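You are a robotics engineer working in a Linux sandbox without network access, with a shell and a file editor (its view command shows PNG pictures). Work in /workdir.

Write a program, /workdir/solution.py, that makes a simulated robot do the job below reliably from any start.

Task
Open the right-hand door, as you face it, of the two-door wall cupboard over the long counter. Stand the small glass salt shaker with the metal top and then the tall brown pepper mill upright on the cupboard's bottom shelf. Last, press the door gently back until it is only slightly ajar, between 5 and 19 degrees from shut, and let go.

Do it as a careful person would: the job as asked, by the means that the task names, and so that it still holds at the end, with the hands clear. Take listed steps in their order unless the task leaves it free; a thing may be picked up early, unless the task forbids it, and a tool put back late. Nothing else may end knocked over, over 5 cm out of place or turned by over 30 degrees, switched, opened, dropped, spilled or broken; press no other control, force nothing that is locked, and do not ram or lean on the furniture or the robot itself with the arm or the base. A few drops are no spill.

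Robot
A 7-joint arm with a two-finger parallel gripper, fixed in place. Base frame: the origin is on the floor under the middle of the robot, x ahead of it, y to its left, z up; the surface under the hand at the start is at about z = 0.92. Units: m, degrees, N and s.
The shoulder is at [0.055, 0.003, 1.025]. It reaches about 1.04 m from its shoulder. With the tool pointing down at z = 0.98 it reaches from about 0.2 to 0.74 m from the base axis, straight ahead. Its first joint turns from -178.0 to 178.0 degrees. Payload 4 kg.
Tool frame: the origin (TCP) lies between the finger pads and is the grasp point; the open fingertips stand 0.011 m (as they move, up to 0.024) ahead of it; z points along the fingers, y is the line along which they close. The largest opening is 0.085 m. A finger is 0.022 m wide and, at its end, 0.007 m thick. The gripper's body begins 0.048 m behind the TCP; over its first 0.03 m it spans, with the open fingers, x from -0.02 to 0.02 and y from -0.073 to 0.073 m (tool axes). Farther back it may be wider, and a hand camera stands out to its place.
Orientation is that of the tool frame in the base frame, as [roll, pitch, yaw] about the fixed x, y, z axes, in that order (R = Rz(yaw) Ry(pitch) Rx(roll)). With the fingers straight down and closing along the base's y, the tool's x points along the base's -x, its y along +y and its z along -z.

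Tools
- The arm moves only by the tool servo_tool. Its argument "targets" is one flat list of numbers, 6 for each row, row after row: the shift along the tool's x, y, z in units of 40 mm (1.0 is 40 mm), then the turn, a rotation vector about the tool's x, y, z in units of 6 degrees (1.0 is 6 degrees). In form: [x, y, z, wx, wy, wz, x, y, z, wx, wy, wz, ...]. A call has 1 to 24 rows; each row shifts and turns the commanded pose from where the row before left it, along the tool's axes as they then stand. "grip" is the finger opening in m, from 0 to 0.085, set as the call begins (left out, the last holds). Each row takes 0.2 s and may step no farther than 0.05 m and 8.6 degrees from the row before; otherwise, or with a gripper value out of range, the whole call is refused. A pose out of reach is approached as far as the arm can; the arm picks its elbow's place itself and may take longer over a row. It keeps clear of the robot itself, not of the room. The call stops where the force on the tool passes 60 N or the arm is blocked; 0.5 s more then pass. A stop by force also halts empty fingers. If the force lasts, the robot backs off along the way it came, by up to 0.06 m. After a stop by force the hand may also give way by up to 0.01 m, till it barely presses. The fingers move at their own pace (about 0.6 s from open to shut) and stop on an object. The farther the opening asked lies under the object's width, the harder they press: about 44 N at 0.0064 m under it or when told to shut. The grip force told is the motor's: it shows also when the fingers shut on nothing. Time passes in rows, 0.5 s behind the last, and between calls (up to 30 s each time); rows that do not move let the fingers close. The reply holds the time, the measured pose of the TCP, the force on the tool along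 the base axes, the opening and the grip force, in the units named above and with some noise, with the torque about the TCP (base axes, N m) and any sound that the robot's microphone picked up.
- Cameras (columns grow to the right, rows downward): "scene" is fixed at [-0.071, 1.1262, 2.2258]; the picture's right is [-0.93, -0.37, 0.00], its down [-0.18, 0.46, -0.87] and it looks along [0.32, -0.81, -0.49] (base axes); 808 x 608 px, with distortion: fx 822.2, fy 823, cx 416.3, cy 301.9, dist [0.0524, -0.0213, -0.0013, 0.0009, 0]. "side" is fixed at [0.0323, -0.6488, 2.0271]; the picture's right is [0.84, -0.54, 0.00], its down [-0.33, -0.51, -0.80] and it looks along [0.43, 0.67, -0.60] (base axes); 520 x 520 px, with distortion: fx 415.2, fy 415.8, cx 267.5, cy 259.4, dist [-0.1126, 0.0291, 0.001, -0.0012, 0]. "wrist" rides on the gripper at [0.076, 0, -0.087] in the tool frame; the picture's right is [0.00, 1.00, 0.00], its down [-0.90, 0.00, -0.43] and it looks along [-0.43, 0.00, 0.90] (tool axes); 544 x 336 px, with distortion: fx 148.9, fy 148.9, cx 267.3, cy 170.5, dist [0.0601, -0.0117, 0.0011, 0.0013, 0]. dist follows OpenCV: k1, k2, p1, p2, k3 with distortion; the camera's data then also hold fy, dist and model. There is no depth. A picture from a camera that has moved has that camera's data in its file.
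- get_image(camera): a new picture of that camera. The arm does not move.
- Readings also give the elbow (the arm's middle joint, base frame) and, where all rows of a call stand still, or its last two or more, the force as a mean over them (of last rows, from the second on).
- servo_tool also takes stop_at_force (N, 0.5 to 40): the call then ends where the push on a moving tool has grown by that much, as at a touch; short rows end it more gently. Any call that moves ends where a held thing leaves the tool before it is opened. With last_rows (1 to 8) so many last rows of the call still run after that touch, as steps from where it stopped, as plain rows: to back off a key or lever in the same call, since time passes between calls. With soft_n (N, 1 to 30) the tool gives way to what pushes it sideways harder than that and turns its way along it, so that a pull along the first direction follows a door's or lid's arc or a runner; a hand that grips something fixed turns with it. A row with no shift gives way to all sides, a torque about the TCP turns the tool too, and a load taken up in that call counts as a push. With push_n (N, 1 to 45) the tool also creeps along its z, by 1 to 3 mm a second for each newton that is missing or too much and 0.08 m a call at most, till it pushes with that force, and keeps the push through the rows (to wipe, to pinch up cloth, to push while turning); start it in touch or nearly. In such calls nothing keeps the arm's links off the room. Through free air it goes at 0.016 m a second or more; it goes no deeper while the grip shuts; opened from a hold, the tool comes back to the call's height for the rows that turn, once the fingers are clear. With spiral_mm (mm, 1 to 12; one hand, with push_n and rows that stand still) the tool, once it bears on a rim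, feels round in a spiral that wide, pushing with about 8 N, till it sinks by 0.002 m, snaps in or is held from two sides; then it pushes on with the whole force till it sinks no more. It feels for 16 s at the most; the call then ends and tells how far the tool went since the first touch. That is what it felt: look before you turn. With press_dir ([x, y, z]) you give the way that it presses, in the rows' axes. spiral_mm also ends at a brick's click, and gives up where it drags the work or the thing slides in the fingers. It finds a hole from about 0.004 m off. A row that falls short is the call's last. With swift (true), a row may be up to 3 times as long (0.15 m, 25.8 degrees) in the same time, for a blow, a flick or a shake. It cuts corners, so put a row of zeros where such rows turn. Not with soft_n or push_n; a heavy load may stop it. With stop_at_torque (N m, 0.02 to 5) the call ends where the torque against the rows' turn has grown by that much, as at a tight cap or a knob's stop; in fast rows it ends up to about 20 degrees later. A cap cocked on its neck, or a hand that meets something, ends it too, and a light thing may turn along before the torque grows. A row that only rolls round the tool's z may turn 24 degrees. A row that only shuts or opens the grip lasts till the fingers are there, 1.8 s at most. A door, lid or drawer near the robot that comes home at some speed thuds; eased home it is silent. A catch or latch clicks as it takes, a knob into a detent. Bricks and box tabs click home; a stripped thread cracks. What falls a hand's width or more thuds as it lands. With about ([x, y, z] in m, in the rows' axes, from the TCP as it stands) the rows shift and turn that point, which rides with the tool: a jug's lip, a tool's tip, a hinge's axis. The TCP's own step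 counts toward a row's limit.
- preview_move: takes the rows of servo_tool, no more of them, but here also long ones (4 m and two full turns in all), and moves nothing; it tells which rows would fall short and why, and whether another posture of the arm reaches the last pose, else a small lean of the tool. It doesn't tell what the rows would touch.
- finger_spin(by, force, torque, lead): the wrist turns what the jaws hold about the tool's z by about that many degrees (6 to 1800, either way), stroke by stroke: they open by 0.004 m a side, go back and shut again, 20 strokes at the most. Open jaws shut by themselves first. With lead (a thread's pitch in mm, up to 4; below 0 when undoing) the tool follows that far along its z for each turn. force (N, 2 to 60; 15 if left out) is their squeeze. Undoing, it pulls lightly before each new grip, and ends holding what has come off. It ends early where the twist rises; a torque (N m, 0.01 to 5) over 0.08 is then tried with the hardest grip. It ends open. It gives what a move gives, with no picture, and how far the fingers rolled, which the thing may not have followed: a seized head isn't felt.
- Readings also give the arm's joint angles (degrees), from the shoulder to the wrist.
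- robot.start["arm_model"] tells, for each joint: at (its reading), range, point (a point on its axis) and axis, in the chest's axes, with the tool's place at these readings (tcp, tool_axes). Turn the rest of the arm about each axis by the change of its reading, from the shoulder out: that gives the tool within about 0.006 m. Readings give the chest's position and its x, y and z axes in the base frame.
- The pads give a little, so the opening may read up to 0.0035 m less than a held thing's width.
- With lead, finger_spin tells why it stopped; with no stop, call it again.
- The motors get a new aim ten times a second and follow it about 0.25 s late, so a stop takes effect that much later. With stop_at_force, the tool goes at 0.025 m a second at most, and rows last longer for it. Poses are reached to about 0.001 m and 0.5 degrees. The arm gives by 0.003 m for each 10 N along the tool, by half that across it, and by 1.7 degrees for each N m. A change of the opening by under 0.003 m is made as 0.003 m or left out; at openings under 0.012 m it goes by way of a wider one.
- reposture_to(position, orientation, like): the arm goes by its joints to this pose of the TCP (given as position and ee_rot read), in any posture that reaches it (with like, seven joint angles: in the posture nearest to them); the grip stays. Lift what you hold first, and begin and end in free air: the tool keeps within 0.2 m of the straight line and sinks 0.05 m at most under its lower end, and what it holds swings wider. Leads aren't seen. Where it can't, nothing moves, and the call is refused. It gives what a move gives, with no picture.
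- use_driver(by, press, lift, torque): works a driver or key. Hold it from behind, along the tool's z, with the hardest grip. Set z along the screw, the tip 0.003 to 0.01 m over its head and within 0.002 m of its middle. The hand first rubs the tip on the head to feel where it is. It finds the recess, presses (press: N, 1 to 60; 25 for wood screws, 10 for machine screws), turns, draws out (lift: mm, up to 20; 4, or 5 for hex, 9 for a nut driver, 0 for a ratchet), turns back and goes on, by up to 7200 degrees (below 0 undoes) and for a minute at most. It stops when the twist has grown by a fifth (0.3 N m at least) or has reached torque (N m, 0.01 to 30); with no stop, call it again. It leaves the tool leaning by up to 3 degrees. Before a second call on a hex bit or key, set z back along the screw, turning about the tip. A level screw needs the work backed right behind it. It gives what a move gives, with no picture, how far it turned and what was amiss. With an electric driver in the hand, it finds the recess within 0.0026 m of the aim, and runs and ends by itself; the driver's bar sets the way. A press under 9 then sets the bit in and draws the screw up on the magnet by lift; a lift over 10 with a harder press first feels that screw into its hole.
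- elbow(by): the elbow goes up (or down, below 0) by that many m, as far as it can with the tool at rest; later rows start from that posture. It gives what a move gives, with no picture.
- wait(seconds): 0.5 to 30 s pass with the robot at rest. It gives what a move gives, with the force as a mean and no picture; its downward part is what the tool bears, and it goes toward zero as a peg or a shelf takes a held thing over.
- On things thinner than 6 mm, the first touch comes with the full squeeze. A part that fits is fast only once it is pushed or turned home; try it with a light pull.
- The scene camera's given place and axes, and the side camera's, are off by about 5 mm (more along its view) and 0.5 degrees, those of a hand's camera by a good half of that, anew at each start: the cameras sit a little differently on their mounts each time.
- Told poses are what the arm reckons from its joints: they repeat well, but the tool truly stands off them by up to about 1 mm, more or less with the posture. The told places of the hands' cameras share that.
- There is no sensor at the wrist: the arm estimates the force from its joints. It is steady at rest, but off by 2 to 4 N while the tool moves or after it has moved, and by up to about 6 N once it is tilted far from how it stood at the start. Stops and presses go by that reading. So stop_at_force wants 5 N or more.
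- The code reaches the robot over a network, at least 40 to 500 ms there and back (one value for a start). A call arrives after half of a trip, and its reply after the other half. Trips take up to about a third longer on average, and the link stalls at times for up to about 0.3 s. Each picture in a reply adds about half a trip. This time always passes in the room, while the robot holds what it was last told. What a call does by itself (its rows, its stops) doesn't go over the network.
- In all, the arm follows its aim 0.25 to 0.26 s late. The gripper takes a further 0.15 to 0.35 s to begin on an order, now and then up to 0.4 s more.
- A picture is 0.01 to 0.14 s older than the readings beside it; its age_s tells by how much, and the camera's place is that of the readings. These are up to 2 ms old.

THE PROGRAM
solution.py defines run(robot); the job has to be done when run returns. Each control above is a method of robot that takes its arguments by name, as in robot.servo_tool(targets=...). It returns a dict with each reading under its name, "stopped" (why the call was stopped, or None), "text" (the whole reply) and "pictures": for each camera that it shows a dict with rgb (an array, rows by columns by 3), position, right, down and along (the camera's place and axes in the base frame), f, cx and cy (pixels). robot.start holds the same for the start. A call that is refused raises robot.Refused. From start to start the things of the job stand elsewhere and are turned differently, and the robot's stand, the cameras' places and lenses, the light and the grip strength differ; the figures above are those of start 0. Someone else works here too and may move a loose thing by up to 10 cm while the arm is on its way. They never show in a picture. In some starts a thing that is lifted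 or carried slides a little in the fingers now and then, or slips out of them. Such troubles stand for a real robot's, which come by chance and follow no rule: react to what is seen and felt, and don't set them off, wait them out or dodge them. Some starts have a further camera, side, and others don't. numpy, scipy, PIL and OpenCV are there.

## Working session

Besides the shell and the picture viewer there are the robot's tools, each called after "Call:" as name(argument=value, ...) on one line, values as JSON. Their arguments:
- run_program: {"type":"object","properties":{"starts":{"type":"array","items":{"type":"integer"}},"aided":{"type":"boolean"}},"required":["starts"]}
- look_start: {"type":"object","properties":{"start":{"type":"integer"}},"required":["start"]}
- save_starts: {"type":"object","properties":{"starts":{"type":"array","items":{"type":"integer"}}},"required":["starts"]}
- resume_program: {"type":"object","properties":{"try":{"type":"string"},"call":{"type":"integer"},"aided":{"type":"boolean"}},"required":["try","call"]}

Start 0 reads:
t: 0.0
position: [0.3709, -0.0455, 1.1293]
ee_rot: [180.0, 0.1, -180.0]
force: [0.0, 0.0, 0.0]
wrist_torque: [0.0, 0.0, 0.0]
finger_gap: 0.0851
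finger_force: 0.0
joint angles: [-119.2, -25.2, -73.7, 89.8, -24.4, 97.0, -136.1]
elbow: [0.1409, 0.166, 1.4028]
chest position: [0.0, -0.0, 1.0249]
chest axes: [[1.0, 0.0, 0.0], [0.0, 1.0, 0.0], [0.0, 0.0, 1.0]]
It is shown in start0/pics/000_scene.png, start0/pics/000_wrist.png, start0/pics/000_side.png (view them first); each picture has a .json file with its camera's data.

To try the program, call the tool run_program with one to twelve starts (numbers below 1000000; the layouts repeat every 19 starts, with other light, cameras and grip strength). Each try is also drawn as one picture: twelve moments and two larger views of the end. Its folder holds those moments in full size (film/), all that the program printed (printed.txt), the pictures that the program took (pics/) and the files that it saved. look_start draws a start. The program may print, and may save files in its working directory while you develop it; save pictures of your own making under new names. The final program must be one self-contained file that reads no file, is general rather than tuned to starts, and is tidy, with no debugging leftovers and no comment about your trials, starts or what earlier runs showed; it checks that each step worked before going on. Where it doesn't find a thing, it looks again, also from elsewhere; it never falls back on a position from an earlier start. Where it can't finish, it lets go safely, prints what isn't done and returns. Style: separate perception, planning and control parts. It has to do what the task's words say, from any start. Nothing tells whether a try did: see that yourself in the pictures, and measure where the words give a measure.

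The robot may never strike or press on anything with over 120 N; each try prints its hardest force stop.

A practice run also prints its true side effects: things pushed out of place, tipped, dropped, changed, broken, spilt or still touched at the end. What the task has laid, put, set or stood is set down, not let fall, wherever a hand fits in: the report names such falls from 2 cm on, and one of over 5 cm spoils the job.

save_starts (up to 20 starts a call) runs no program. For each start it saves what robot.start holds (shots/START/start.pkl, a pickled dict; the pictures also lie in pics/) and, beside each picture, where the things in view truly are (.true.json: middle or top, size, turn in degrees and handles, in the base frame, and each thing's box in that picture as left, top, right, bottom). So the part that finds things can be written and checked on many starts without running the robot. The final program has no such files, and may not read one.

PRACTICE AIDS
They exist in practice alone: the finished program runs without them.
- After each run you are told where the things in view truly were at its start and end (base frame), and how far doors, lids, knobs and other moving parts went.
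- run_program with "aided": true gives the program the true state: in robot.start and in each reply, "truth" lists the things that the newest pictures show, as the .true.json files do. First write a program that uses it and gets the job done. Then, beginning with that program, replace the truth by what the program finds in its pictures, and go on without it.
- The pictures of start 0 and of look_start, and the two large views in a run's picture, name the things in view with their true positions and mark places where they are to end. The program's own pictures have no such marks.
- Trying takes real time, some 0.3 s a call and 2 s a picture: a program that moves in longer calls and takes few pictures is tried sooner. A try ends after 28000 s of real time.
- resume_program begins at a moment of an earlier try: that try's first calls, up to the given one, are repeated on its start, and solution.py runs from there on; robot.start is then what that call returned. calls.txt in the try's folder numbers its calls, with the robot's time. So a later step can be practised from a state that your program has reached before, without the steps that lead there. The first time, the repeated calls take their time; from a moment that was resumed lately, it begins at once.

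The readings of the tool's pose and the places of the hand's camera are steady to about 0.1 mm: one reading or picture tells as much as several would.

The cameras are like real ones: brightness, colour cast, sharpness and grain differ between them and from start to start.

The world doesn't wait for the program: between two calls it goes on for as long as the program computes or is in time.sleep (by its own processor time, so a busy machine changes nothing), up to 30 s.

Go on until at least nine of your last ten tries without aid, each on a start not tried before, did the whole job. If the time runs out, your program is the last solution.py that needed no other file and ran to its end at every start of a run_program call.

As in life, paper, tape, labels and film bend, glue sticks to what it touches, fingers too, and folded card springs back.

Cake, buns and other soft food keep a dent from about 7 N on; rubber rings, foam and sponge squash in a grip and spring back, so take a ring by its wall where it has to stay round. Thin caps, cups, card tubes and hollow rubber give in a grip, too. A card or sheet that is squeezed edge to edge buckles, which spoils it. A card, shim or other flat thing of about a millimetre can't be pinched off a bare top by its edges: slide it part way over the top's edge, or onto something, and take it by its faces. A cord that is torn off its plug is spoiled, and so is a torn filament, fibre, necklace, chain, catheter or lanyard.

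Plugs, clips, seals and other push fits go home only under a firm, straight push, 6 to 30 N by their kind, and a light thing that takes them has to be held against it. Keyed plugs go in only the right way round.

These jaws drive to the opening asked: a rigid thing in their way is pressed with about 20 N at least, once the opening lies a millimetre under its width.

```bash
cd /workdir; ls -laR . | head -50; cat start0/pics/*.json; nproc; free -g; python3 -c "import cv2, scipy, numpy; print(cv2.__version__, scipy.__version__, numpy.__version__)"; pip list 2>/dev/null
```

```text
.:
total 16
drwxr-xr-x  4 agent agent 4096 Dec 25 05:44 .
drwxr-xr-x 22 root  root  4096 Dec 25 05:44 ..
drwxr-xr-x  2 agent agent 4096 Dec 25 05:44 pics
drwxr-xr-x  3 agent agent 4096 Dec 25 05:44 start0

./pics:
total 8
drwxr-xr-x 2 agent agent 4096 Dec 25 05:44 .
drwxr-xr-x 4 agent agent 4096 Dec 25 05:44 ..

./start0:
total 12
drwxr-xr-x 3 agent agent 4096 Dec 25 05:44 .
drwxr-xr-x 4 agent agent 4096 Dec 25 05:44 ..
drwxr-xr-x 2 agent agent 4096 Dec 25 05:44 pics

./start0/pics:
total 1368
drwxr-xr-x 2 agent agent   4096 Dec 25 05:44 .
drwxr-xr-x 3 agent agent   4096 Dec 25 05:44 ..
-rw-r--r-- 1 agent agent    277 Jan  1  1970 000_scene.json
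-rw-r--r-- 1 agent agent 665678 Jan  1  1970 000_scene.png
-rw-r--r-- 1 agent agent    275 Jan  1  1970 000_side.json
-rw-r--r-- 1 agent agent 456868 Jan  1  1970 000_side.png
-rw-r--r-- 1 agent agent    275 Jan  1  1970 000_wrist.json
-rw-r--r-- 1 agent agent 251811 Jan  1  1970 000_wrist.png
{"position": [-0.071, 1.1262, 2.2258], "right": [-0.9283, -0.3718, 0.0], "down": [-0.1825, 0.4557, -0.8712], "along": [0.3239, -0.8087, -0.4909], "f": 822.2, "cx": 416.3, "cy": 301.9, "fy": 823.0, "dist": [0.0524, -0.0213, -0.0013, 0.0009, 0], "model": "radial", "age_s": 0.03}{"position": [0.0323, -0.6488, 2.0271], "right": [0.8397, -0.543, 0.0], "down": [-0.327, -0.5057, -0.7983], "along": [0.4335, 0.6704, -0.6023], "f": 415.2, "cx": 267.5, "cy": 259.4, "fy": 415.8, "dist": [-0.1126, 0.0291, 0.001, -0.0012, 0], "model": "radial", "age_s": 0.043}{"position": [0.2948, -0.0447, 1.2157], "right": [0.0032, 1.0, 0.0001], "down": [0.9023, -0.0029, 0.4311], "along": [0.4311, -0.0012, -0.9023], "f": 148.9, "cx": 267.3, "cy": 170.5, "fy": 148.9, "dist": [0.0601, -0.0117, 0.0011, 0.0013, 0], "model": "radial", "age_s": 0.038}2
               total        used        free      shared  buff/cache   available
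Mem:               3           0           3           0           0           3
Swap:              0           0           0
4.12.0 1.16.1 2.3.5
```

View /workdir/start0/pics/000_scene.png

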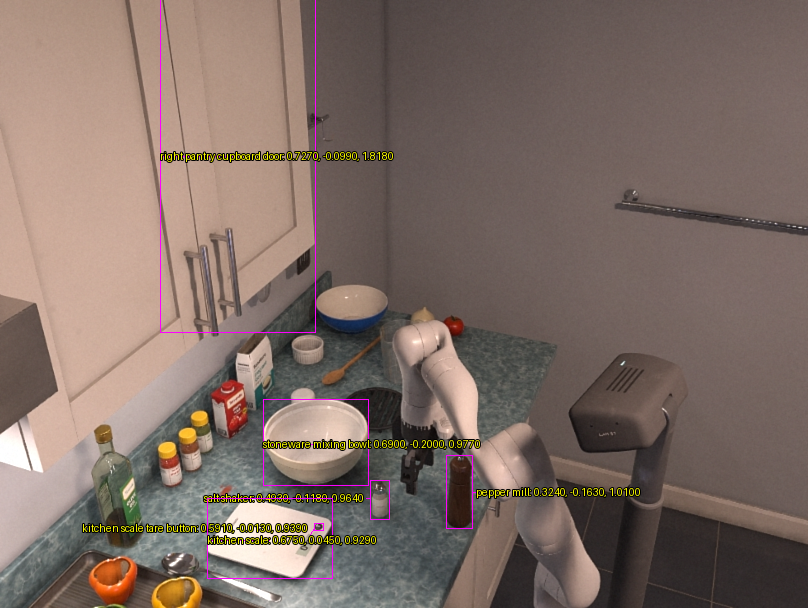

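View /workdir/start0/pics/000_wrist.png

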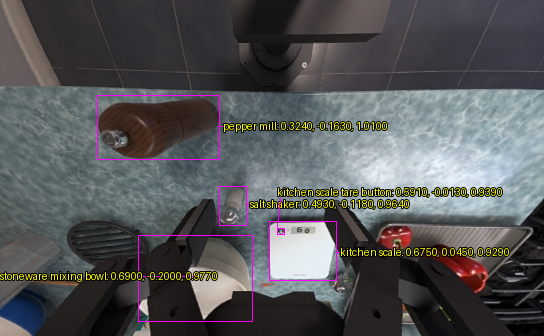

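View /workdir/start0/pics/000_side.png

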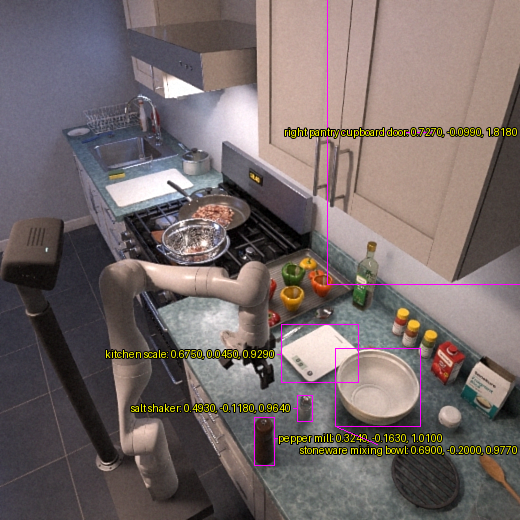

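Call:
save_starts(starts=[0,1,2,3,4,5,6,7,8,9,10,11,12,13,14,15,16,17,18,19])

```text
shots/0: start.pkl, pics/000_scene.true.json, pics/000_wrist.true.json, pics/000_side.true.json
shots/1: start.pkl, pics/000_scene.true.json, pics/000_wrist.true.json, pics/000_side.true.json
shots/2: start.pkl, pics/000_scene.true.json, pics/000_wrist.true.json, pics/000_side.true.json
start 3: the simulator could not run this start; take another
shots/4: start.pkl, pics/000_scene.true.json, pics/000_wrist.true.json, pics/000_side.true.json
shots/5: start.pkl, pics/000_scene.true.json, pics/000_wrist.true.json, pics/000_side.true.json
shots/6: start.pkl, pics/000_scene.true.json, pics/000_wrist.true.json, pics/000_side.true.json
shots/7: start.pkl, pics/000_scene.true.json, pics/000_wrist.true.json, pics/000_side.true.json
shots/8: start.pkl, pics/000_scene.true.json, pics/000_wrist.true.json, pics/000_side.true.json
shots/9: start.pkl, pics/000_scene.true.json, pics/000_wrist.true.json, pics/000_side.true.json
shots/10: start.pkl, pics/000_scene.true.json, pics/000_wrist.true.json, pics/000_side.true.json
shots/11: start.pkl, pics/000_scene.true.json, pics/000_wrist.true.json, pics/000_side.true.json
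shots/12: start.pkl, pics/000_scene.true.json, pics/000_wrist.true.json, pics/000_side.true.json
shots/13: start.pkl, pics/000_scene.true.json, pics/000_wrist.true.json, pics/000_side.true.json
shots/14: start.pkl, pics/000_scene.true.json, pics/000_wrist.true.json, pics/000_side.true.json
shots/15: start.pkl, pics/000_scene.true.json, pics/000_wrist.true.json, pics/000_side.true.json
shots/16: start.pkl, pics/000_scene.true.json, pics/000_wrist.true.json, pics/000_side.true.json
shots/17: start.pkl, pics/000_scene.true.json, pics/000_wrist.true.json, pics/000_side.true.json
shots/18: start.pkl, pics/000_scene.true.json, pics/000_wrist.true.json, pics/000_side.true.json
shots/19: start.pkl, pics/000_scene.true.json, pics/000_wrist.true.json, pics/000_side.true.json
```

```bash
cd /workdir; ls -R shots/0; cat shots/0/pics/*.true.json; python3 -c "
import pickle
s=pickle.load(open('shots/0/start.pkl','rb'))
for k,v in s.items():
    if k=='pictures':
        for c,p in v.items(): print(c,{a:(b if a!='rgb' else b.shape) for a,b in p.items()})
    else: print(k,v)
"
```

```text
shots/0:
pics
start.pkl

shots/0/pics:
000_scene.json
000_scene.png
000_scene.true.json
000_side.json
000_side.png
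000_side.true.json
000_wrist.json
000_wrist.png
000_wrist.true.json
{"time_s": 0.0, "things": [{"name": "right pantry cupboard door", "centre": [0.727, -0.099, 1.818], "handles": [[0.68, 0.064, 1.57]], "moves": "turns", "axis": [0.0, 0.0, 1.0], "pivot": [0.718, -0.298, 1.82], "now": 0.0, "shut_open": [0.0, 108.0], "box": [160, -14, 315, 332]}, {"name": "salt shaker", "centre": [0.493, -0.118, 0.964], "size": [0.042, 0.042, 0.088], "yaw": -49.0, "tilt": 0, "foot_top_z": [0.92, 1.008], "box": [370, 480, 389, 519]}, {"name": "pepper mill", "centre": [0.324, -0.163, 1.01], "size": [0.056, 0.056, 0.18], "yaw": -75.0, "tilt": 0, "foot_top_z": [0.92, 1.1], "box": [446, 455, 472, 528]}, {"name": "kitchen scale tare button", "centre": [0.591, -0.013, 0.939], "handles": [[0.591, -0.013, 0.941]], "moves": "slides", "axis": [0.0, 0.0, -1.0], "now": -0.0, "shut_open": [0.0, 0.002], "box": [314, 523, 323, 530]}, {"name": "kitchen scale", "centre": [0.675, 0.045, 0.929], "size": [0.17, 0.22, 0.018], "yaw": -88.0, "tilt": 0, "foot_top_z": [0.92, 0.938], "box": [207, 498, 332, 578]}, {"name": "stoneware mixing bowl", "centre": [0.69, -0.2, 0.977], "size": [0.24, 0.236, 0.115], "yaw": -90.0, "tilt": 0, "foot_top_z": [0.92, 1.035], "box": [263, 399, 368, 485]}]}{"time_s": 0.0, "things": [{"name": "right pantry cupboard door", "centre": [0.727, -0.099, 1.818], "handles": [[0.68, 0.064, 1.57]], "moves": "turns", "axis": [0.0, 0.0, 1.0], "pivot": [0.718, -0.298, 1.82], "now": 0.0, "shut_open": [0.0, 108.0], "box": [327, -16, 543, 284]}, {"name": "salt shaker", "centre": [0.493, -0.118, 0.964], "size": [0.042, 0.042, 0.088], "yaw": -49.0, "tilt": 0, "foot_top_z": [0.92, 1.008], "box": [297, 395, 312, 421]}, {"name": "pepper mill", "centre": [0.324, -0.163, 1.01], "size": [0.056, 0.056, 0.18],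 "yaw": -75.0, "tilt": 0, "foot_top_z": [0.92, 1.1], "box": [254, 417, 274, 465]}, {"name": "kitchen scale tare button", "centre": [0.591, -0.013, 0.939], "handles": [[0.591, -0.013, 0.941]], "moves": "slides", "axis": [0.0, 0.0, -1.0], "now": -0.0, "shut_open": [0.0, 0.002]}, {"name": "kitchen scale", "centre": [0.675, 0.045, 0.929], "size": [0.17, 0.22, 0.018], "yaw": -88.0, "tilt": 0, "foot_top_z": [0.92, 0.938], "box": [281, 324, 358, 382]}, {"name": "stoneware mixing bowl", "centre": [0.69, -0.2, 0.977], "size": [0.24, 0.236, 0.115], "yaw": -90.0, "tilt": 0, "foot_top_z": [0.92, 1.035], "box": [335, 348, 420, 426]}]}{"time_s": 0.0, "things": [{"name": "right pantry cupboard door", "centre": [0.727, -0.099, 1.818], "handles": [[0.68, 0.064, 1.57]], "moves": "turns", "axis": [0.0, 0.0, 1.0], "pivot": [0.718, -0.298, 1.82], "now": 0.0, "shut_open": [0.0, 108.0]}, {"name": "salt shaker", "centre": [0.493, -0.118, 0.964], "size": [0.042, 0.042, 0.088], "yaw": -49.0, "tilt": 0, "foot_top_z": [0.92, 1.008], "box": [219, 186, 246, 225]}, {"name": "pepper mill", "centre": [0.324, -0.163, 1.01], "size": [0.056, 0.056, 0.18], "yaw": -75.0, "tilt": 0, "foot_top_z": [0.92, 1.1], "box": [97, 95, 219, 159]}, {"name": "kitchen scale tare button", "centre": [0.591, -0.013, 0.939], "handles": [[0.591, -0.013, 0.941]], "moves": "slides", "axis": [0.0, 0.0, -1.0], "now": -0.0, "shut_open": [0.0, 0.002], "box": [277, 228, 284, 234]}, {"name": "kitchen scale", "centre": [0.675, 0.045, 0.929], "size": [0.17, 0.22, 0.018], "yaw": -88.0, "tilt": 0, "foot_top_z": [0.92, 0.938], "box": [269, 221, 336, 280]}, {"name": "stoneware mixing bowl", "centre": [0.69, -0.2, 0.977], "size": [0.24, 0.236, 0.115], "yaw": -90.0, "tilt": 0, "foot_top_z": [0.92, 1.035], "box": [138, 235, 252, 321]}]}stopped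 None
text t: 0.0
position: [0.3709, -0.0455, 1.1293]
ee_rot: [180.0, 0.1, -180.0]
force: [0.0, 0.0, 0.0]
wrist_torque: [0.0, 0.0, 0.0]
finger_gap: 0.0851
finger_force: 0.0
joint angles: [-119.2, -25.2, -73.7, 89.8, -24.4, 97.0, -136.1]
elbow: [0.1409, 0.166, 1.4028]
chest position: [0.0, -0.0, 1.0249]
chest axes: [[1.0, 0.0, 0.0], [0.0, 1.0, 0.0], [0.0, 0.0, 1.0]]
t 0.0
position [0.3709, -0.0455, 1.1293]
ee_rot [180.0, 0.1, -180.0]
force [0.0, 0.0, 0.0]
wrist_torque [0.0, 0.0, 0.0]
finger_gap 0.0851
finger_force 0.0
joint angles [-119.2, -25.2, -73.7, 89.8, -24.4, 97.0, -136.1]
elbow [0.1409, 0.166, 1.4028]
chest position [0.0, -0.0, 1.0249]
chest axes [[1.0, 0.0, 0.0], [0.0, 1.0, 0.0], [0.0, 0.0, 1.0]]
scene {'position': array([-0.071 ,  1.1262,  2.2258]), 'right': array([-0.9283, -0.3718,  0.    ]), 'down': array([-0.1825,  0.4557, -0.8712]), 'along': array([ 0.3239, -0.8087, -0.4909]), 'f': 822.2, 'cx': 416.3, 'cy': 301.9, 'fy': 823.0, 'dist': array([ 0.0524, -0.0213, -0.0013,  0.0009,  0.    ]), 'model': 'radial', 'age_s': 0.03, 'rgb': (608, 808, 3)}
wrist {'position': array([ 0.2948, -0.0447,  1.2157]), 'right': array([3.2e-03, 1.0e+00, 1.0e-04]), 'down': array([ 0.9023, -0.0029,  0.4311]), 'along': array([ 0.4311, -0.0012, -0.9023]), 'f': 148.9, 'cx': 267.3, 'cy': 170.5, 'fy': 148.9, 'dist': array([ 0.0601, -0.0117,  0.0011,  0.0013,  0.    ]), 'model': 'radial', 'age_s': 0.038, 'rgb': (336, 544, 3)}
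side {'position': array([ 0.0323, -0.6488,  2.0271]), 'right': array([ 0.8397, -0.543 ,  0.    ]), 'down': array([-0.327 , -0.5057, -0.7983]), 'along': array([ 0.4335,  0.6704, -0.6023]), 'f': 415.2, 'cx': 267.5, 'cy': 259.4, 'fy': 415.8, 'dist': array([-0.1126,  0.0291,  0.001 , -0.0012,  0.    ]), 'model': 'radial', 'age_s': 0.043, 'rgb': (520, 520, 3)}
arm_model {'at': [-119.16, -25.25, -73.68, 89.8, -24.42, 97.04, -136.11], 'range': [[-175.0, 175.0], [-126.0, 126.0], [-175.0, 175.0], [2.0, 145.0], [-175.0, 175.0], [-117.0, 117.0], [-175.0, 175.0]], 'point': [[0.06, 0.0, -0.1284], [0.0553, 0.0026, 0.0], [0.0935, 0.0841, 0.1903], [0.1414, 0.1664, 0.378], [0.2947, 0.0269, 0.401], [0.3706, -0.0459, 0.414], [0.3709, -0.0457, 0.2466]], 'axis': [[0.0, 0.0, 1.0], [0.8733, -0.4873, 0.0], [-0.2078, -0.3725, -0.9045], [0.6684, 0.6211, -0.4093], [-0.7149, 0.6883, -0.123], [0.6935, 0.7205, 0.001], [-0.0011, -0.0003, 1.0]], 'slides': [False, False, False, False, False, False, False], 'tcp': [0.371, -0.0456, 0.1045], 'tool_axes': [[-1.0, 0.0003, -0.0011], [0.0003, 1.0, 0.0003], [0.0011, 0.0003, -1.0]]}
```

```bash
cd /workdir; cat > summ.py <<'E'
import pickle, json, glob, os, numpy as np
np.set_printoptions(precision=3,suppress=True,linewidth=200)
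for d in sorted(glob.glob('shots/*'),key=lambda x:int(x.split('/')[1])):
    s=pickle.load(open(d+'/start.pkl','rb'))
    T={}
    for f in glob.glob(d+'/pics/*.true.json'):
        for t in json.load(open(f))['things']: T[t['name']]=t
    print(d, s['position'], s['ee_rot'], s['joint angles'], s['chest position'], list(s['pictures']))
    for n,t in T.items():
        if 'button' in n: continue
        print('    ',n,t['centre'],t.get('size'),t.get('foot_top_z'),t.get('handles'),t.get('pivot'),t.get('now'))
    for c,p in s['pictures'].items(): print('       ',c,p['position'],p['along'],p['f'],p['rgb'].shape)
E
python3 summ.py
```

```text
shots/0 [0.3709, -0.0455, 1.1293] [180.0, 0.1, -180.0] [-119.2, -25.2, -73.7, 89.8, -24.4, 97.0, -136.1] [0.0, -0.0, 1.0249] ['scene', 'wrist', 'side']
     right pantry cupboard door [0.727, -0.099, 1.818] None None [[0.68, 0.064, 1.57]] [0.718, -0.298, 1.82] 0.0
     salt shaker [0.493, -0.118, 0.964] [0.042, 0.042, 0.088] [0.92, 1.008] None None None
     pepper mill [0.324, -0.163, 1.01] [0.056, 0.056, 0.18] [0.92, 1.1] None None None
     kitchen scale [0.675, 0.045, 0.929] [0.17, 0.22, 0.018] [0.92, 0.938] None None None
     stoneware mixing bowl [0.69, -0.2, 0.977] [0.24, 0.236, 0.115] [0.92, 1.035] None None None
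        scene [-0.071  1.126  2.226] [ 0.324 -0.809 -0.491] 822.2 (608, 808, 3)
        wrist [ 0.295 -0.045  1.216] [ 0.431 -0.001 -0.902] 148.9 (336, 544, 3)
        side [ 0.032 -0.649  2.027] [ 0.433  0.67  -0.602] 415.2 (520, 520, 3)
shots/1 [0.4836, -0.1186, 1.1292] [180.0, 0.0, 180.0] [1.5, 17.9, 25.9, 71.0, -7.7, 92.8, -157.1] [-0.0, -0.0001, 1.0247] ['scene', 'wrist', 'side']
     right pantry cupboard door [0.727, 0.101, 1.818] None None [[0.68, 0.264, 1.57]] [0.718, -0.098, 1.82] 0.0
     salt shaker [0.372, 0.076, 0.964] [0.042, 0.042, 0.088] [0.92, 1.008] None None None
     pepper mill [0.518, -0.065, 1.01] [0.056, 0.056, 0.18] [0.92, 1.1] None None None
     stoneware mixing bowl [0.69, 0.0, 0.977] [0.24, 0.236, 0.115] [0.92, 1.035] None None None
     trivet [0.65, -0.25, 0.929] [0.18, 0.18, 0.018] [0.92, 0.938] None None None
     dial [0.825, -0.18, 0.968] None None None [0.825, -0.18, 0.959] 0.0
     measuring jug [0.65, -0.45, 0.992] [0.173, 0.12, 0.145] [0.92, 1.065] [[0.631, -0.528, 1.0]] None None
     kitchen timer [0.825, -0.18, 0.937] [0.062, 0.062, 0.034] [0.92, 0.954] None None None
        scene [0.002 1.024 2.066] [ 0.344 -0.801 -0.49 ] 729.0 (608, 808, 3)
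        wrist [ 0.409 -0.119  1.216] [ 0.43   0.002 -0.903] 148.9 (336, 544, 3)
        side [ 0.427 -0.64   2.204] [-0.057  0.718 -0.694] 416.4 (520, 520, 3)
shots/2 [0.4924, 0.0697, 1.1295] [180.0, 0.1, 180.0] [-23.5, 25.0, -54.8, 69.4, 20.2, 95.1, 153.3] [0.0001, 0.0, 1.0248] ['scene', 'wrist', 'side']
     right pantry cupboard door [0.727, 0.101, 1.818] None None [[0.68, 0.264, 1.57]] [0.718, -0.098, 1.82] 0.0
     salt shaker [0.45, 0.102, 0.964] [0.042, 0.042, 0.088] [0.92, 1.008] None None None
     pepper mill [0.469, -0.156, 1.01] [0.056, 0.056, 0.18] [0.92, 1.1] None None None
     stoneware mixing bowl [0.69, 0.0, 0.977] [0.24, 0.236, 0.115] [0.92, 1.035] None None None
     kitchen scale [0.675, 0.245, 0.929] [0.17, 0.22, 0.018] [0.92, 0.938] None None None
     trivet [0.65, -0.25, 0.929] [0.18, 0.18, 0.018] [0.92, 0.938] None None None
     dial [0.825, -0.18, 0.968] None None None [0.825, -0.18, 0.959] 0.0
        scene [0.167 0.867 2.242] [ 0.23  -0.718 -0.657] 804.3 (608, 808, 3)
        wrist [0.416 0.069 1.216] [ 0.432  0.001 -0.902] 148.9 (336, 544, 3)
        side [ 0.412 -0.479  2.24 ] [-0.022  0.614 -0.789] 391.3 (520, 520, 3)
shots/4 [0.4865, 0.0976, 1.1294] [-180.0, 0.0, -180.0] [-17.7, 23.7, -50.1, 69.6, 18.0, 94.5, 151.6] [0.0001, -0.0002, 1.0247] ['scene', 'wrist', 'side']
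     right pantry cupboard door [0.677, 0.051, 1.818] None None [[0.63, 0.214, 1.57]] [0.668, -0.148, 1.82] 0.0
     salt shaker [0.372, 0.289, 0.964] [0.042, 0.042, 0.088] [0.92, 1.008] None None None
     pepper mill [0.271, -0.044, 1.01] [0.056, 0.056, 0.18] [0.92, 1.1] None None None
     kitchen scale [0.625, 0.195, 0.929] [0.17, 0.22, 0.018] [0.92, 0.938] None None None
     stoneware mixing bowl [0.64, -0.05, 0.977] [0.24, 0.236, 0.115] [0.92, 1.035] None None None
     serving spoon [0.66, 0.328, 0.931] [0.268, 0.057, 0.021] [0.92, 0.942] [[0.623, 0.327, 0.93]] None None
     pepper top [0.572, 0.428, 0.944] [0.078, 0.078, 0.04] [0.924, 0.964] None None None
     hollowed pepper [0.68, 0.435, 0.961] [0.088, 0.083, 0.074] [0.924, 0.998] None None None
     lid [0.918, 0.15, 1.014] [0.039, 0.039, 0.018] [1.005, 1.023] None None None
        scene [0.147 1.38  2.299] [ 0.137 -0.818 -0.559] 822.2 (608, 808, 3)
        wrist [0.411 0.098 1.216] [ 0.431  0.001 -0.902] 148.9 (336, 544, 3)
        side [ 0.45  -0.684  2.088] [-0.127  0.778 -0.616] 405.9 (520, 520, 3)
shots/5 [0.3721, -0.0392, 1.1292] [-180.0, 0.1, 180.0] [-123.8, -34.3, -65.9, 89.9, -32.0, 103.3, -125.9] [-0.0, -0.0, 1.0246] ['scene', 'wrist', 'side']
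     right pantry cupboard door [0.627, 0.201, 1.818] None None [[0.58, 0.364, 1.57]] [0.618, 0.002, 1.82] 0.0
     salt shaker [0.252, 0.12, 0.964] [0.042, 0.042, 0.088] [0.92, 1.008] None None None
     pepper mill [0.226, 0.015, 1.01] [0.056, 0.056, 0.18] [0.92, 1.1] None None None
     trivet [0.55, -0.15, 0.929] [0.18, 0.18, 0.018] [0.92, 0.938] None None None
     stoneware mixing bowl [0.59, 0.1, 0.977] [0.24, 0.236, 0.115] [0.92, 1.035] None None None
     measuring jug [0.55, -0.35, 0.992] [0.173, 0.12, 0.145] [0.92, 1.065] [[0.531, -0.428, 1.0]] None None
     dial [0.725, -0.08, 0.968] None None None [0.725, -0.08, 0.959] 0.0
     kitchen timer [0.725, -0.08, 0.937] [0.062, 0.062, 0.034] [0.92, 0.954] None None None
        scene [0.459 1.262 2.137] [-0.075 -0.865 -0.496] 822.2 (608, 808, 3)
        wrist [ 0.296 -0.04   1.216] [ 0.431  0.001 -0.903] 148.9 (336, 544, 3)
        side [ 0.15  -0.463  2.136] [ 0.16   0.705 -0.691] 422.2 (520, 520, 3)
shots/6 [0.4924, 0.071, 1.1297] [179.9, 0.1, -180.0] [-23.3, 24.9, -54.6, 69.4, 20.1, 95.1, 153.3] [-0.0001, 0.0001, 1.0249] ['scene', 'wrist', 'side']
     right pantry cupboard door [0.727, 0.101, 1.818] None None [[0.68, 0.264, 1.57]] [0.718, -0.098, 1.82] 0.0
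     salt shaker [0.307, 0.052, 0.964] [0.042, 0.042, 0.088] [0.92, 1.008] None None None
     pepper mill [0.401, -0.083, 1.01] [0.056, 0.056, 0.18] [0.92, 1.1] None None None
     stoneware mixing bowl [0.69, 0.0, 0.977] [0.24, 0.236, 0.115] [0.92, 1.035] None None None
     kitchen scale [0.675, 0.245, 0.929] [0.17, 0.22, 0.018] [0.92, 0.938] None None None
     trivet [0.65, -0.25, 0.929] [0.18, 0.18, 0.018] [0.92, 0.938] None None None
     dial [0.825, -0.18, 0.968] None None None [0.825, -0.18, 0.959] 0.0
        scene [0.089 1.077 2.057] [ 0.276 -0.829 -0.487] 761.7 (608, 808, 3)
        wrist [0.415 0.072 1.216] [ 0.431  0.001 -0.902] 148.9 (336, 544, 3)
        side [ 0.344 -0.625  2.056] [ 0.041  0.78  -0.625] 408.3 (520, 520, 3)
shots/7 [0.4866, -0.1109, 1.1294] [-179.9, 0.1, 179.9] [2.8, 17.9, 26.2, 70.9, -7.8, 92.8, -158.2] [-0.0001, -0.0001, 1.0248] ['scene', 'wrist', 'side']
     right pantry cupboard door [0.627, -0.199, 1.818] None None [[0.58, -0.036, 1.57]] [0.618, -0.398, 1.82] 0.0
     salt shaker [0.287, 0.058, 0.964] [0.042, 0.042, 0.088] [0.92, 1.008] None None None
     pepper mill [0.4, -0.36, 1.01] [0.056, 0.056, 0.18] [0.92, 1.1] None None None
     kitchen scale [0.575, -0.055, 0.929] [0.17, 0.22, 0.018] [0.92, 0.938] None None None
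     stoneware mixing bowl [0.59, -0.3, 0.977] [0.24, 0.236, 0.115] [0.92, 1.035] None None None
     serving spoon [0.61, 0.078, 0.931] [0.268, 0.057, 0.021] [0.92, 0.942] [[0.573, 0.077, 0.93]] None None
     pepper top [0.522, 0.178, 0.944] [0.078, 0.078, 0.04] [0.924, 0.964] None None None
     hollowed pepper [0.63, 0.185, 0.961] [0.088, 0.083, 0.074] [0.924, 0.998] None None None
     lid [0.86, -0.277, 1.051] [0.027, 0.027, 0.011] [1.045, 1.056] None None None
     spice jar [0.88, -0.057, 0.97] [0.043, 0.043, 0.1] [0.92, 1.02] None None None
     olive oil bottle [0.865, 0.05, 1.064] [0.062, 0.062, 0.288] [0.92, 1.208] None None None
        scene [-0.036 -0.578  2.27 ] [ 0.449  0.44  -0.778] 581.2 (608, 808, 3)
        wrist [ 0.411 -0.111  1.216] [ 0.432 -0.003 -0.902] 148.9 (336, 544, 3)
        side [0.462 0.68  2.271] [-0.084 -0.731 -0.677] 475.9 (520, 520, 3)
shots/8 [0.3717, 0.0304, 1.1293] [-180.0, 0.0, 180.0] [-56.9, 35.7, -110.8, 90.0, 33.9, 102.0, 129.7] [-0.0, -0.0, 1.0248] ['scene', 'wrist', 'side']
     right pantry cupboard door [0.627, 0.001, 1.818] None None [[0.58, 0.164, 1.57]] [0.618, -0.198, 1.82] 0.0
     salt shaker [0.394, 0.115, 0.964] [0.042, 0.042, 0.088] [0.92, 1.008] None None None
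     pepper mill [0.333, -0.189, 1.01] [0.056, 0.056, 0.18] [0.92, 1.1] None None None
     stoneware mixing bowl [0.59, -0.1, 0.977] [0.24, 0.236, 0.115] [0.92, 1.035] None None None
     kitchen scale [0.575, 0.145, 0.929] [0.17, 0.22, 0.018] [0.92, 0.938] None None None
     pepper top [0.522, 0.378, 0.944] [0.078, 0.078, 0.04] [0.924, 0.964] None None None
     serving spoon [0.61, 0.278, 0.931] [0.268, 0.057, 0.021] [0.92, 0.942] [[0.573, 0.277, 0.93]] None None
        scene [-0.034  0.801  2.234] [ 0.296 -0.716 -0.632] 700.5 (608, 808, 3)
        wrist [0.295 0.03  1.216] [ 0.431 -0.002 -0.902] 148.9 (336, 544, 3)
        side [ 0.368 -0.604  2.313] [-0.092  0.594 -0.799] 403.8 (520, 520, 3)
shots/9 [0.3732, -0.0192, 1.1297] [180.0, 0.0, 179.8] [84.9, -10.9, 76.3, 92.8, 10.6, 89.8, 171.0] [0.0, -0.0, 1.0248] ['scene', 'wrist', 'side']
     right pantry cupboard door [0.677, -0.349, 1.818] None None [[0.63, -0.186, 1.57]] [0.668, -0.548, 1.82] 0.0
     salt shaker [0.261, -0.421, 0.964] [0.042, 0.042, 0.088] [0.92, 1.008] None None None
     pepper mill [0.395, -0.614, 1.01] [0.056, 0.056, 0.18] [0.92, 1.1] None None None
     pepper top [0.572, 0.028, 0.944] [0.078, 0.078, 0.04] [0.924, 0.964] None None None
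     hollowed pepper [0.76, 0.14, 0.963] [0.092, 0.088, 0.078] [0.924, 1.002] None None None
     kitchen scale [0.625, -0.205, 0.929] [0.17, 0.22, 0.018] [0.92, 0.938] None None None
     top prep unit drawer [0.559, 0.007, 0.786] None None [[0.26, 0.007, 0.806]] None 0.0
     serving spoon [0.66, -0.072, 0.931] [0.268, 0.057, 0.021] [0.92, 0.942] [[0.623, -0.073, 0.93]] None None
     baking sheet [0.728, 0.132, 0.932] [0.322, 0.442, 0.024] [0.92, 0.944] None None None
        scene [-0.091 -0.863  1.984] [ 0.56   0.583 -0.589] 478.8 (608, 808, 3)
        wrist [ 0.297 -0.02   1.216] [ 0.43  -0.002 -0.903] 148.9 (336, 544, 3)
        side [0.521 0.994 2.181] [-0.08  -0.894 -0.441] 628.8 (520, 520, 3)
shots/10 [0.4916, -0.0855, 1.1294] [-180.0, 0.0, 180.0] [-0.5, 17.4, 16.1, 70.8, -4.8, 92.5, -164.3] [0.0, -0.0001, 1.0249] ['scene', 'wrist', 'side']
     right pantry cupboard door [0.627, 0.101, 1.818] None None [[0.58, 0.264, 1.57]] [0.618, -0.098, 1.82] 0.0
     salt shaker [0.372, 0.252, 0.964] [0.042, 0.042, 0.088] [0.92, 1.008] None None None
     pepper mill [0.293, 0.014, 1.01] [0.056, 0.056, 0.18] [0.92, 1.1] None None None
     stoneware mixing bowl [0.59, 0.0, 0.977] [0.24, 0.236, 0.115] [0.92, 1.035] None None None
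     trivet [0.55, -0.25, 0.929] [0.18, 0.18, 0.018] [0.92, 0.938] None None None
     dial [0.725, -0.18, 0.968] None None None [0.725, -0.18, 0.959] 0.0
     kitchen timer [0.725, -0.18, 0.937] [0.062, 0.062, 0.034] [0.92, 0.954] None None None
     lid [0.88, 0.095, 1.014] [0.039, 0.039, 0.018] [1.005, 1.023] None None None
     measuring jug [0.55, -0.45, 0.992] [0.173, 0.12, 0.145] [0.92, 1.065] [[0.531, -0.528, 1.0]] None None
     kitchen scale [0.575, 0.245, 0.929] [0.17, 0.22, 0.018] [0.92, 0.938] None None None
     fragrant rice box [0.87, -0.14, 1.005] [0.115, 0.048, 0.17] [0.92, 1.09] None None None
     tomato puree carton [0.86, 0.0, 0.986] [0.075, 0.047, 0.133] [0.92, 1.053] None None None
        scene [-0.092  0.693  2.316] [ 0.362 -0.577 -0.732] 700.5 (608, 808, 3)
        wrist [ 0.416 -0.087  1.216] [ 0.431  0.001 -0.902] 148.9 (336, 544, 3)
        side [0.342 1.143 2.153] [ 0.002 -0.826 -0.563] 549.3 (520, 520, 3)
shots/11 [0.4872, 0.096, 1.1296] [180.0, 0.1, 180.0] [-17.9, 23.6, -50.0, 69.5, 18.0, 94.5, 151.8] [-0.0, -0.0, 1.0248] ['scene', 'wrist', 'side']
     right pantry cupboard door [0.627, 0.001, 1.818] None None [[0.58, 0.164, 1.57]] [0.618, -0.198, 1.82] 0.0
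     salt shaker [0.339, 0.338, 0.964] [0.042, 0.042, 0.088] [0.92, 1.008] None None None
     pepper mill [0.36, 0.129, 1.01] [0.056, 0.056, 0.18] [0.92, 1.1] None None None
     kitchen scale [0.575, 0.145, 0.929] [0.17, 0.22, 0.018] [0.92, 0.938] None None None
     stoneware mixing bowl [0.59, -0.1, 0.977] [0.24, 0.236, 0.115] [0.92, 1.035] None None None
     serving spoon [0.61, 0.278, 0.931] [0.268, 0.057, 0.021] [0.92, 0.942] [[0.573, 0.277, 0.93]] None None
     pepper top [0.522, 0.378, 0.944] [0.078, 0.078, 0.04] [0.924, 0.964] None None None
     hollowed pepper [0.565, 0.485, 0.964] [0.095, 0.09, 0.08] [0.924, 1.004] None None None
     lid [0.88, 0.03, 1.014] [0.039, 0.039, 0.018] [1.005, 1.023] None None None
     spice jar [0.868, 0.095, 0.97] [0.043, 0.043, 0.1] [0.92, 1.02] None None None
     olive oil bottle [0.865, 0.25, 1.064] [0.062, 0.062, 0.288] [0.92, 1.208] None None None
        scene [0.016 1.367 2.176] [ 0.26  -0.823 -0.504] 734.4 (608, 808, 3)
        wrist [0.412 0.095 1.216] [ 0.431  0.001 -0.902] 148.9 (336, 544, 3)
        side [ 0.419 -1.214  2.176] [-0.002  0.884 -0.467] 459.4 (520, 520, 3)
shots/12 [0.373, 0.0164, 1.1291] [180.0, 0.0, -179.9] [78.2, 27.2, 114.4, 93.0, -24.8, 98.2, -144.9] [0.0, 0.0, 1.025] ['scene', 'wrist', 'side']
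     right pantry cupboard door [0.727, 0.301, 1.818] None None [[0.68, 0.464, 1.57]] [0.718, 0.102, 1.82] 0.0
     salt shaker [0.34, 0.475, 0.964] [0.042, 0.042, 0.088] [0.92, 1.008] None None None
     pepper mill [0.516, 0.249, 1.01] [0.056, 0.056, 0.18] [0.92, 1.1] None None None
     trivet [0.65, -0.05, 0.929] [0.18, 0.18, 0.018] [0.92, 0.938] None None None
     stoneware mixing bowl [0.69, 0.2, 0.977] [0.24, 0.236, 0.115] [0.92, 1.035] None None None
     measuring jug [0.65, -0.25, 0.992] [0.173, 0.12, 0.145] [0.92, 1.065] [[0.631, -0.328, 1.0]] None None
        scene [-0.015  0.888  2.308] [ 0.352 -0.568 -0.744] 639.4 (608, 808, 3)
        wrist [0.295 0.016 1.215] [ 0.432  0.001 -0.902] 148.9 (336, 544, 3)
        side [0.521 1.167 2.309] [-0.032 -0.735 -0.678] 511.3 (520, 520, 3)
shots/13 [0.3727, -0.0263, 1.1287] [179.9, 0.0, -179.9] [-117.4, -28.1, -71.2, 89.9, -26.9, 98.9, -135.9] [-0.0001, 0.0, 1.0248] ['scene', 'wrist', 'side']
     right pantry cupboard door [0.655, 0.302, 1.818] None None [[0.507, 0.384, 1.57]] [0.789, 0.155, 1.82] 0.0
     salt shaker [0.56, 0.074, 0.964] [0.042, 0.042, 0.088] [0.92, 1.008] None None None
     pepper mill [0.397, -0.028, 1.01] [0.056, 0.056, 0.18] [0.92, 1.1] None None None
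     stoneware mixing bowl [0.7, 0.205, 0.977] [0.24, 0.236, 0.115] [0.92, 1.035] None None None
        scene [ 0.84  -0.264  2.28 ] [-0.47   0.391 -0.791] 654.1 (608, 808, 3)
        wrist [ 0.296 -0.026  1.215] [ 0.429  0.001 -0.903] 148.9 (336, 544, 3)
        side [-0.135  0.673  2.281] [ 0.557 -0.533 -0.637] 598.7 (520, 520, 3)
shots/14 [0.3737, 0.0036, 1.1293] [180.0, 0.0, -179.9] [-111.1, -27.1, -71.9, 89.9, -26.0, 98.2, -142.7] [-0.0, 0.0003, 1.0249] ['scene', 'wrist', 'side']
     right pantry cupboard door [0.627, 0.001, 1.818] None None [[0.58, 0.164, 1.57]] [0.618, -0.198, 1.82] 0.0
     salt shaker [0.223, -0.01, 0.964] [0.042, 0.042, 0.088] [0.92, 1.008] None None None
     pepper mill [0.265, -0.131, 1.01] [0.056, 0.056, 0.18] [0.92, 1.1] None None None
     stoneware mixing bowl [0.59, -0.1, 0.977] [0.24, 0.236, 0.115] [0.92, 1.035] None None None
     kitchen scale [0.575, 0.145, 0.929] [0.17, 0.22, 0.018] [0.92, 0.938] None None None
     trivet [0.55, -0.35, 0.929] [0.18, 0.18, 0.018] [0.92, 0.938] None None None
     serving spoon [0.61, 0.278, 0.931] [0.268, 0.057, 0.021] [0.92, 0.942] [[0.573, 0.277, 0.93]] None None
     pepper top [0.522, 0.378, 0.944] [0.078, 0.078, 0.04] [0.924, 0.964] None None None
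        scene [0.171 1.097 2.026] [ 0.125 -0.884 -0.45 ] 770.1 (608, 808, 3)
        wrist [0.297 0.003 1.216] [ 0.431  0.001 -0.902] 148.9 (336, 544, 3)
        side [-0.088 -0.904  2.22 ] [ 0.325  0.734 -0.596] 544.4 (520, 520, 3)
shots/15 [0.4911, 0.077, 1.13] [180.0, 0.1, 180.0] [-22.1, 24.6, -53.7, 69.5, 19.7, 95.0, 152.8] [0.0001, -0.0002, 1.0248] ['scene', 'wrist', 'side']
     right pantry cupboard door [0.677, 0.051, 1.818] None None [[0.63, 0.214, 1.57]] [0.668, -0.148, 1.82] 0.0
     salt shaker [0.327, 0.204, 0.964] [0.042, 0.042, 0.088] [0.92, 1.008] None None None
     pepper mill [0.323, -0.091, 1.01] [0.056, 0.056, 0.18] [0.92, 1.1] None None None
     stoneware mixing bowl [0.64, -0.05, 0.977] [0.24, 0.236, 0.115] [0.92, 1.035] None None None
     kitchen scale [0.625, 0.195, 0.929] [0.17, 0.22, 0.018] [0.92, 0.938] None None None
     serving spoon [0.66, 0.328, 0.931] [0.268, 0.057, 0.021] [0.92, 0.942] [[0.623, 0.327, 0.93]] None None
     pepper top [0.572, 0.428, 0.944] [0.078, 0.078, 0.04] [0.924, 0.964] None None None
     trivet [0.6, -0.3, 0.929] [0.18, 0.18, 0.018] [0.92, 0.938] None None None
     hollowed pepper [0.68, 0.435, 0.961] [0.088, 0.083, 0.074] [0.924, 0.998] None None None
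     lid [0.91, -0.068, 1.051] [0.027, 0.027, 0.011] [1.045, 1.056] None None None
     dial [0.775, -0.23, 0.968] None None None [0.775, -0.23, 0.959] 0.0
        scene [-0.227  0.854  2.025] [ 0.488 -0.709 -0.509] 620.9 (608, 808, 3)
        wrist [0.414 0.076 1.216] [ 0.432 -0.001 -0.902] 148.9 (336, 544, 3)
        side [ 0.229 -0.717  1.963] [ 0.11   0.835 -0.54 ] 422.4 (520, 520, 3)
shots/16 [0.3713, -0.0507, 1.1292] [179.7, 0.1, 179.9] [97.1, -28.7, 70.0, 92.6, 26.8, 97.0, 153.8] [0.0, 0.0, 1.0247] ['scene', 'wrist', 'side']
     right pantry cupboard door [0.577, 0.151, 1.818] None None [[0.53, 0.314, 1.57]] [0.568, -0.048, 1.82] 0.0
     salt shaker [0.239, -0.065, 0.964] [0.042, 0.042, 0.088] [0.92, 1.008] None None None
     pepper mill [0.187, -0.137, 1.01] [0.056, 0.056, 0.18] [0.92, 1.1] None None None
     stoneware mixing bowl [0.54, 0.05, 0.977] [0.24, 0.236, 0.115] [0.92, 1.035] None None None
     trivet [0.5, -0.2, 0.929] [0.18, 0.18, 0.018] [0.92, 0.938] None None None
     dial [0.675, -0.13, 0.968] None None None [0.675, -0.13, 0.959] 0.0
     kitchen timer [0.675, -0.13, 0.937] [0.062, 0.062, 0.034] [0.92, 0.954] None None None
     measuring jug [0.5, -0.4, 0.992] [0.173, 0.12, 0.145] [0.92, 1.065] [[0.481, -0.478, 1.0]] None None
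     lid [0.775, 0.1, 1.014] [0.039, 0.039, 0.018] [1.005, 1.023] None None None
     tomato puree carton [0.767, -0.06, 0.986] [0.075, 0.047, 0.133] [0.92, 1.053] None None None
     kitchen scale [0.525, 0.295, 0.929] [0.17, 0.22, 0.018] [0.92, 0.938] None None None
        scene [-0.219  1.094  1.963] [ 0.406 -0.829 -0.385] 818.8 (608, 808, 3)
        wrist [ 0.294 -0.05   1.216] [ 0.433  0.005 -0.901] 148.9 (336, 544, 3)
        side [-0.024  1.914  2.319] [ 0.15  -0.902 -0.405] 628.8 (520, 520, 3)
shots/17 [0.4914, -0.0876, 1.1294] [-180.0, 0.0, -180.0] [-0.8, 17.4, 16.1, 70.8, -4.8, 92.5, -164.0] [-0.0001, -0.0, 1.0248] ['scene', 'wrist', 'side']
     right pantry cupboard door [0.627, -0.099, 1.818] None None [[0.58, 0.064, 1.57]] [0.618, -0.298, 1.82] 0.0
     salt shaker [0.298, -0.245, 0.964] [0.042, 0.042, 0.088] [0.92, 1.008] None None None
     pepper mill [0.3, -0.489, 1.01] [0.056, 0.056, 0.18] [0.92, 1.1] None None None
     stoneware mixing bowl [0.59, -0.2, 0.977] [0.24, 0.236, 0.115] [0.92, 1.035] None None None
     kitchen scale [0.575, 0.045, 0.929] [0.17, 0.22, 0.018] [0.92, 0.938] None None None
     serving spoon [0.61, 0.178, 0.931] [0.268, 0.057, 0.021] [0.92, 0.942] [[0.573, 0.177, 0.93]] None None
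     lid [0.868, -0.195, 1.014] [0.039, 0.039, 0.018] [1.005, 1.023] None None None
     dial [0.725, -0.38, 0.968] None None None [0.725, -0.38, 0.959] 0.0
     trivet [0.55, -0.45, 0.929] [0.18, 0.18, 0.018] [0.92, 0.938] None None None
     pepper top [0.522, 0.278, 0.944] [0.078, 0.078, 0.04] [0.924, 0.964] None None None
     kitchen timer [0.725, -0.38, 0.937] [0.062, 0.062, 0.034] [0.92, 0.954] None None None
     spice jar [0.868, -0.195, 0.97] [0.043, 0.043, 0.1] [0.92, 1.02] None None None
     hollowed pepper [0.63, 0.285, 0.961] [0.088, 0.083, 0.074] [0.924, 0.998] None None None
        scene [ 0.19  -0.704  2.22 ] [ 0.111  0.602 -0.791] 454.7 (608, 808, 3)
        wrist [ 0.415 -0.086  1.216] [ 0.431  0.    -0.903] 148.9 (336, 544, 3)
        side [0.476 0.876 2.036] [-0.097 -0.889 -0.448] 602.2 (520, 520, 3)
shots/18 [0.374, -0.0021, 1.1293] [180.0, 0.1, -179.9] [-111.9, -26.6, -72.4, 89.9, -25.6, 97.8, -142.3] [-0.0002, 0.0001, 1.0248] ['scene', 'wrist', 'side']
     right pantry cupboard door [0.655, 0.373, 1.818] None None [[0.507, 0.455, 1.57]] [0.789, 0.226, 1.82] 0.0
     salt shaker [0.549, -0.011, 0.964] [0.042, 0.042, 0.088] [0.92, 1.008] None None None
     pepper mill [0.506, 0.075, 1.01] [0.056, 0.056, 0.18] [0.92, 1.1] None None None
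        scene [-0.279  0.842  2.127] [ 0.641 -0.585 -0.497] 822.2 (608, 808, 3)
        wrist [ 0.297 -0.001  1.215] [ 0.432 -0.001 -0.902] 148.9 (336, 544, 3)
        side [ 0.931 -0.343  2.127] [-0.536  0.496 -0.683] 406.0 (520, 520, 3)
shots/19 [0.371, -0.0455, 1.1294] [180.0, 0.1, -180.0] [-119.1, -25.2, -73.7, 89.8, -24.4, 97.0, -136.1] [0.0001, -0.0001, 1.0248] ['scene', 'wrist', 'side']
     right pantry cupboard door [0.727, -0.099, 1.818] None None [[0.68, 0.064, 1.57]] [0.718, -0.298, 1.82] 0.0
     salt shaker [0.493, -0.118, 0.964] [0.042, 0.042, 0.088] [0.92, 1.008] None None None
     pepper mill [0.324, -0.163, 1.01] [0.056, 0.056, 0.18] [0.92, 1.1] None None None
     kitchen scale [0.675, 0.045, 0.929] [0.17, 0.22, 0.018] [0.92, 0.938] None None None
     stoneware mixing bowl [0.69, -0.2, 0.977] [0.24, 0.236, 0.115] [0.92, 1.035] None None None
        scene [-0.008 -0.58   2.068] [ 0.496  0.589 -0.638] 516.2 (608, 808, 3)
        wrist [ 0.295 -0.045  1.216] [ 0.432  0.002 -0.902] 148.9 (336, 544, 3)
        side [0.495 0.988 2.069] [-0.046 -0.88  -0.473] 605.4 (520, 520, 3)
```

```bash
cd /workdir; mkdir -p v; cat > mont.py <<'E'
import pickle, sys, numpy as np, cv2
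def load(i): return pickle.load(open(f'shots/{i}/start.pkl','rb'))
def mont(ims,cols,w=None,labels=None):
    out=[]
    for k,im in enumerate(ims):
        if w: im=cv2.resize(im,(w,int(im.shape[0]*w/im.shape[1])),interpolation=cv2.INTER_AREA if w<im.shape[1] else cv2.INTER_CUBIC)
        im=im.copy()
        if labels: cv2.putText(im,str(labels[k]),(5,22),0,0.7,(255,255,0),2)
        out.append(im)
    H=max(i.shape[0] for i in out);W=max(i.shape[1] for i in out)
    rows=(len(out)+cols-1)//cols
    M=np.zeros((H*rows,W*cols,3),np.uint8)
    for k,im in enumerate(out): M[k//cols*H:k//cols*H+im.shape[0],k%cols*W:k%cols*W+im.shape[1]]=im
    return M
def save(n,im): cv2.imwrite(n,im[...,::-1])
if __name__=='__main__':
    ids=[0,1,2,4,5,6,7,8,9,10,11,12,13,14,15,16,17,18,19]
    save('v/sceneA.png',mont([load(i)['pictures']['scene']['rgb'] for i in ids[:9]],3,600,ids[:9]))
    save('v/sceneB.png',mont([load(i)['pictures']['scene']['rgb'] for i in ids[9:18]],3,600,ids[9:18]))
    save('v/wrist.png',mont([load(i)['pictures']['wrist']['rgb'] for i in ids[:18]],4,450,ids))
E
python3 mont.py
```

```text
(no output)
```

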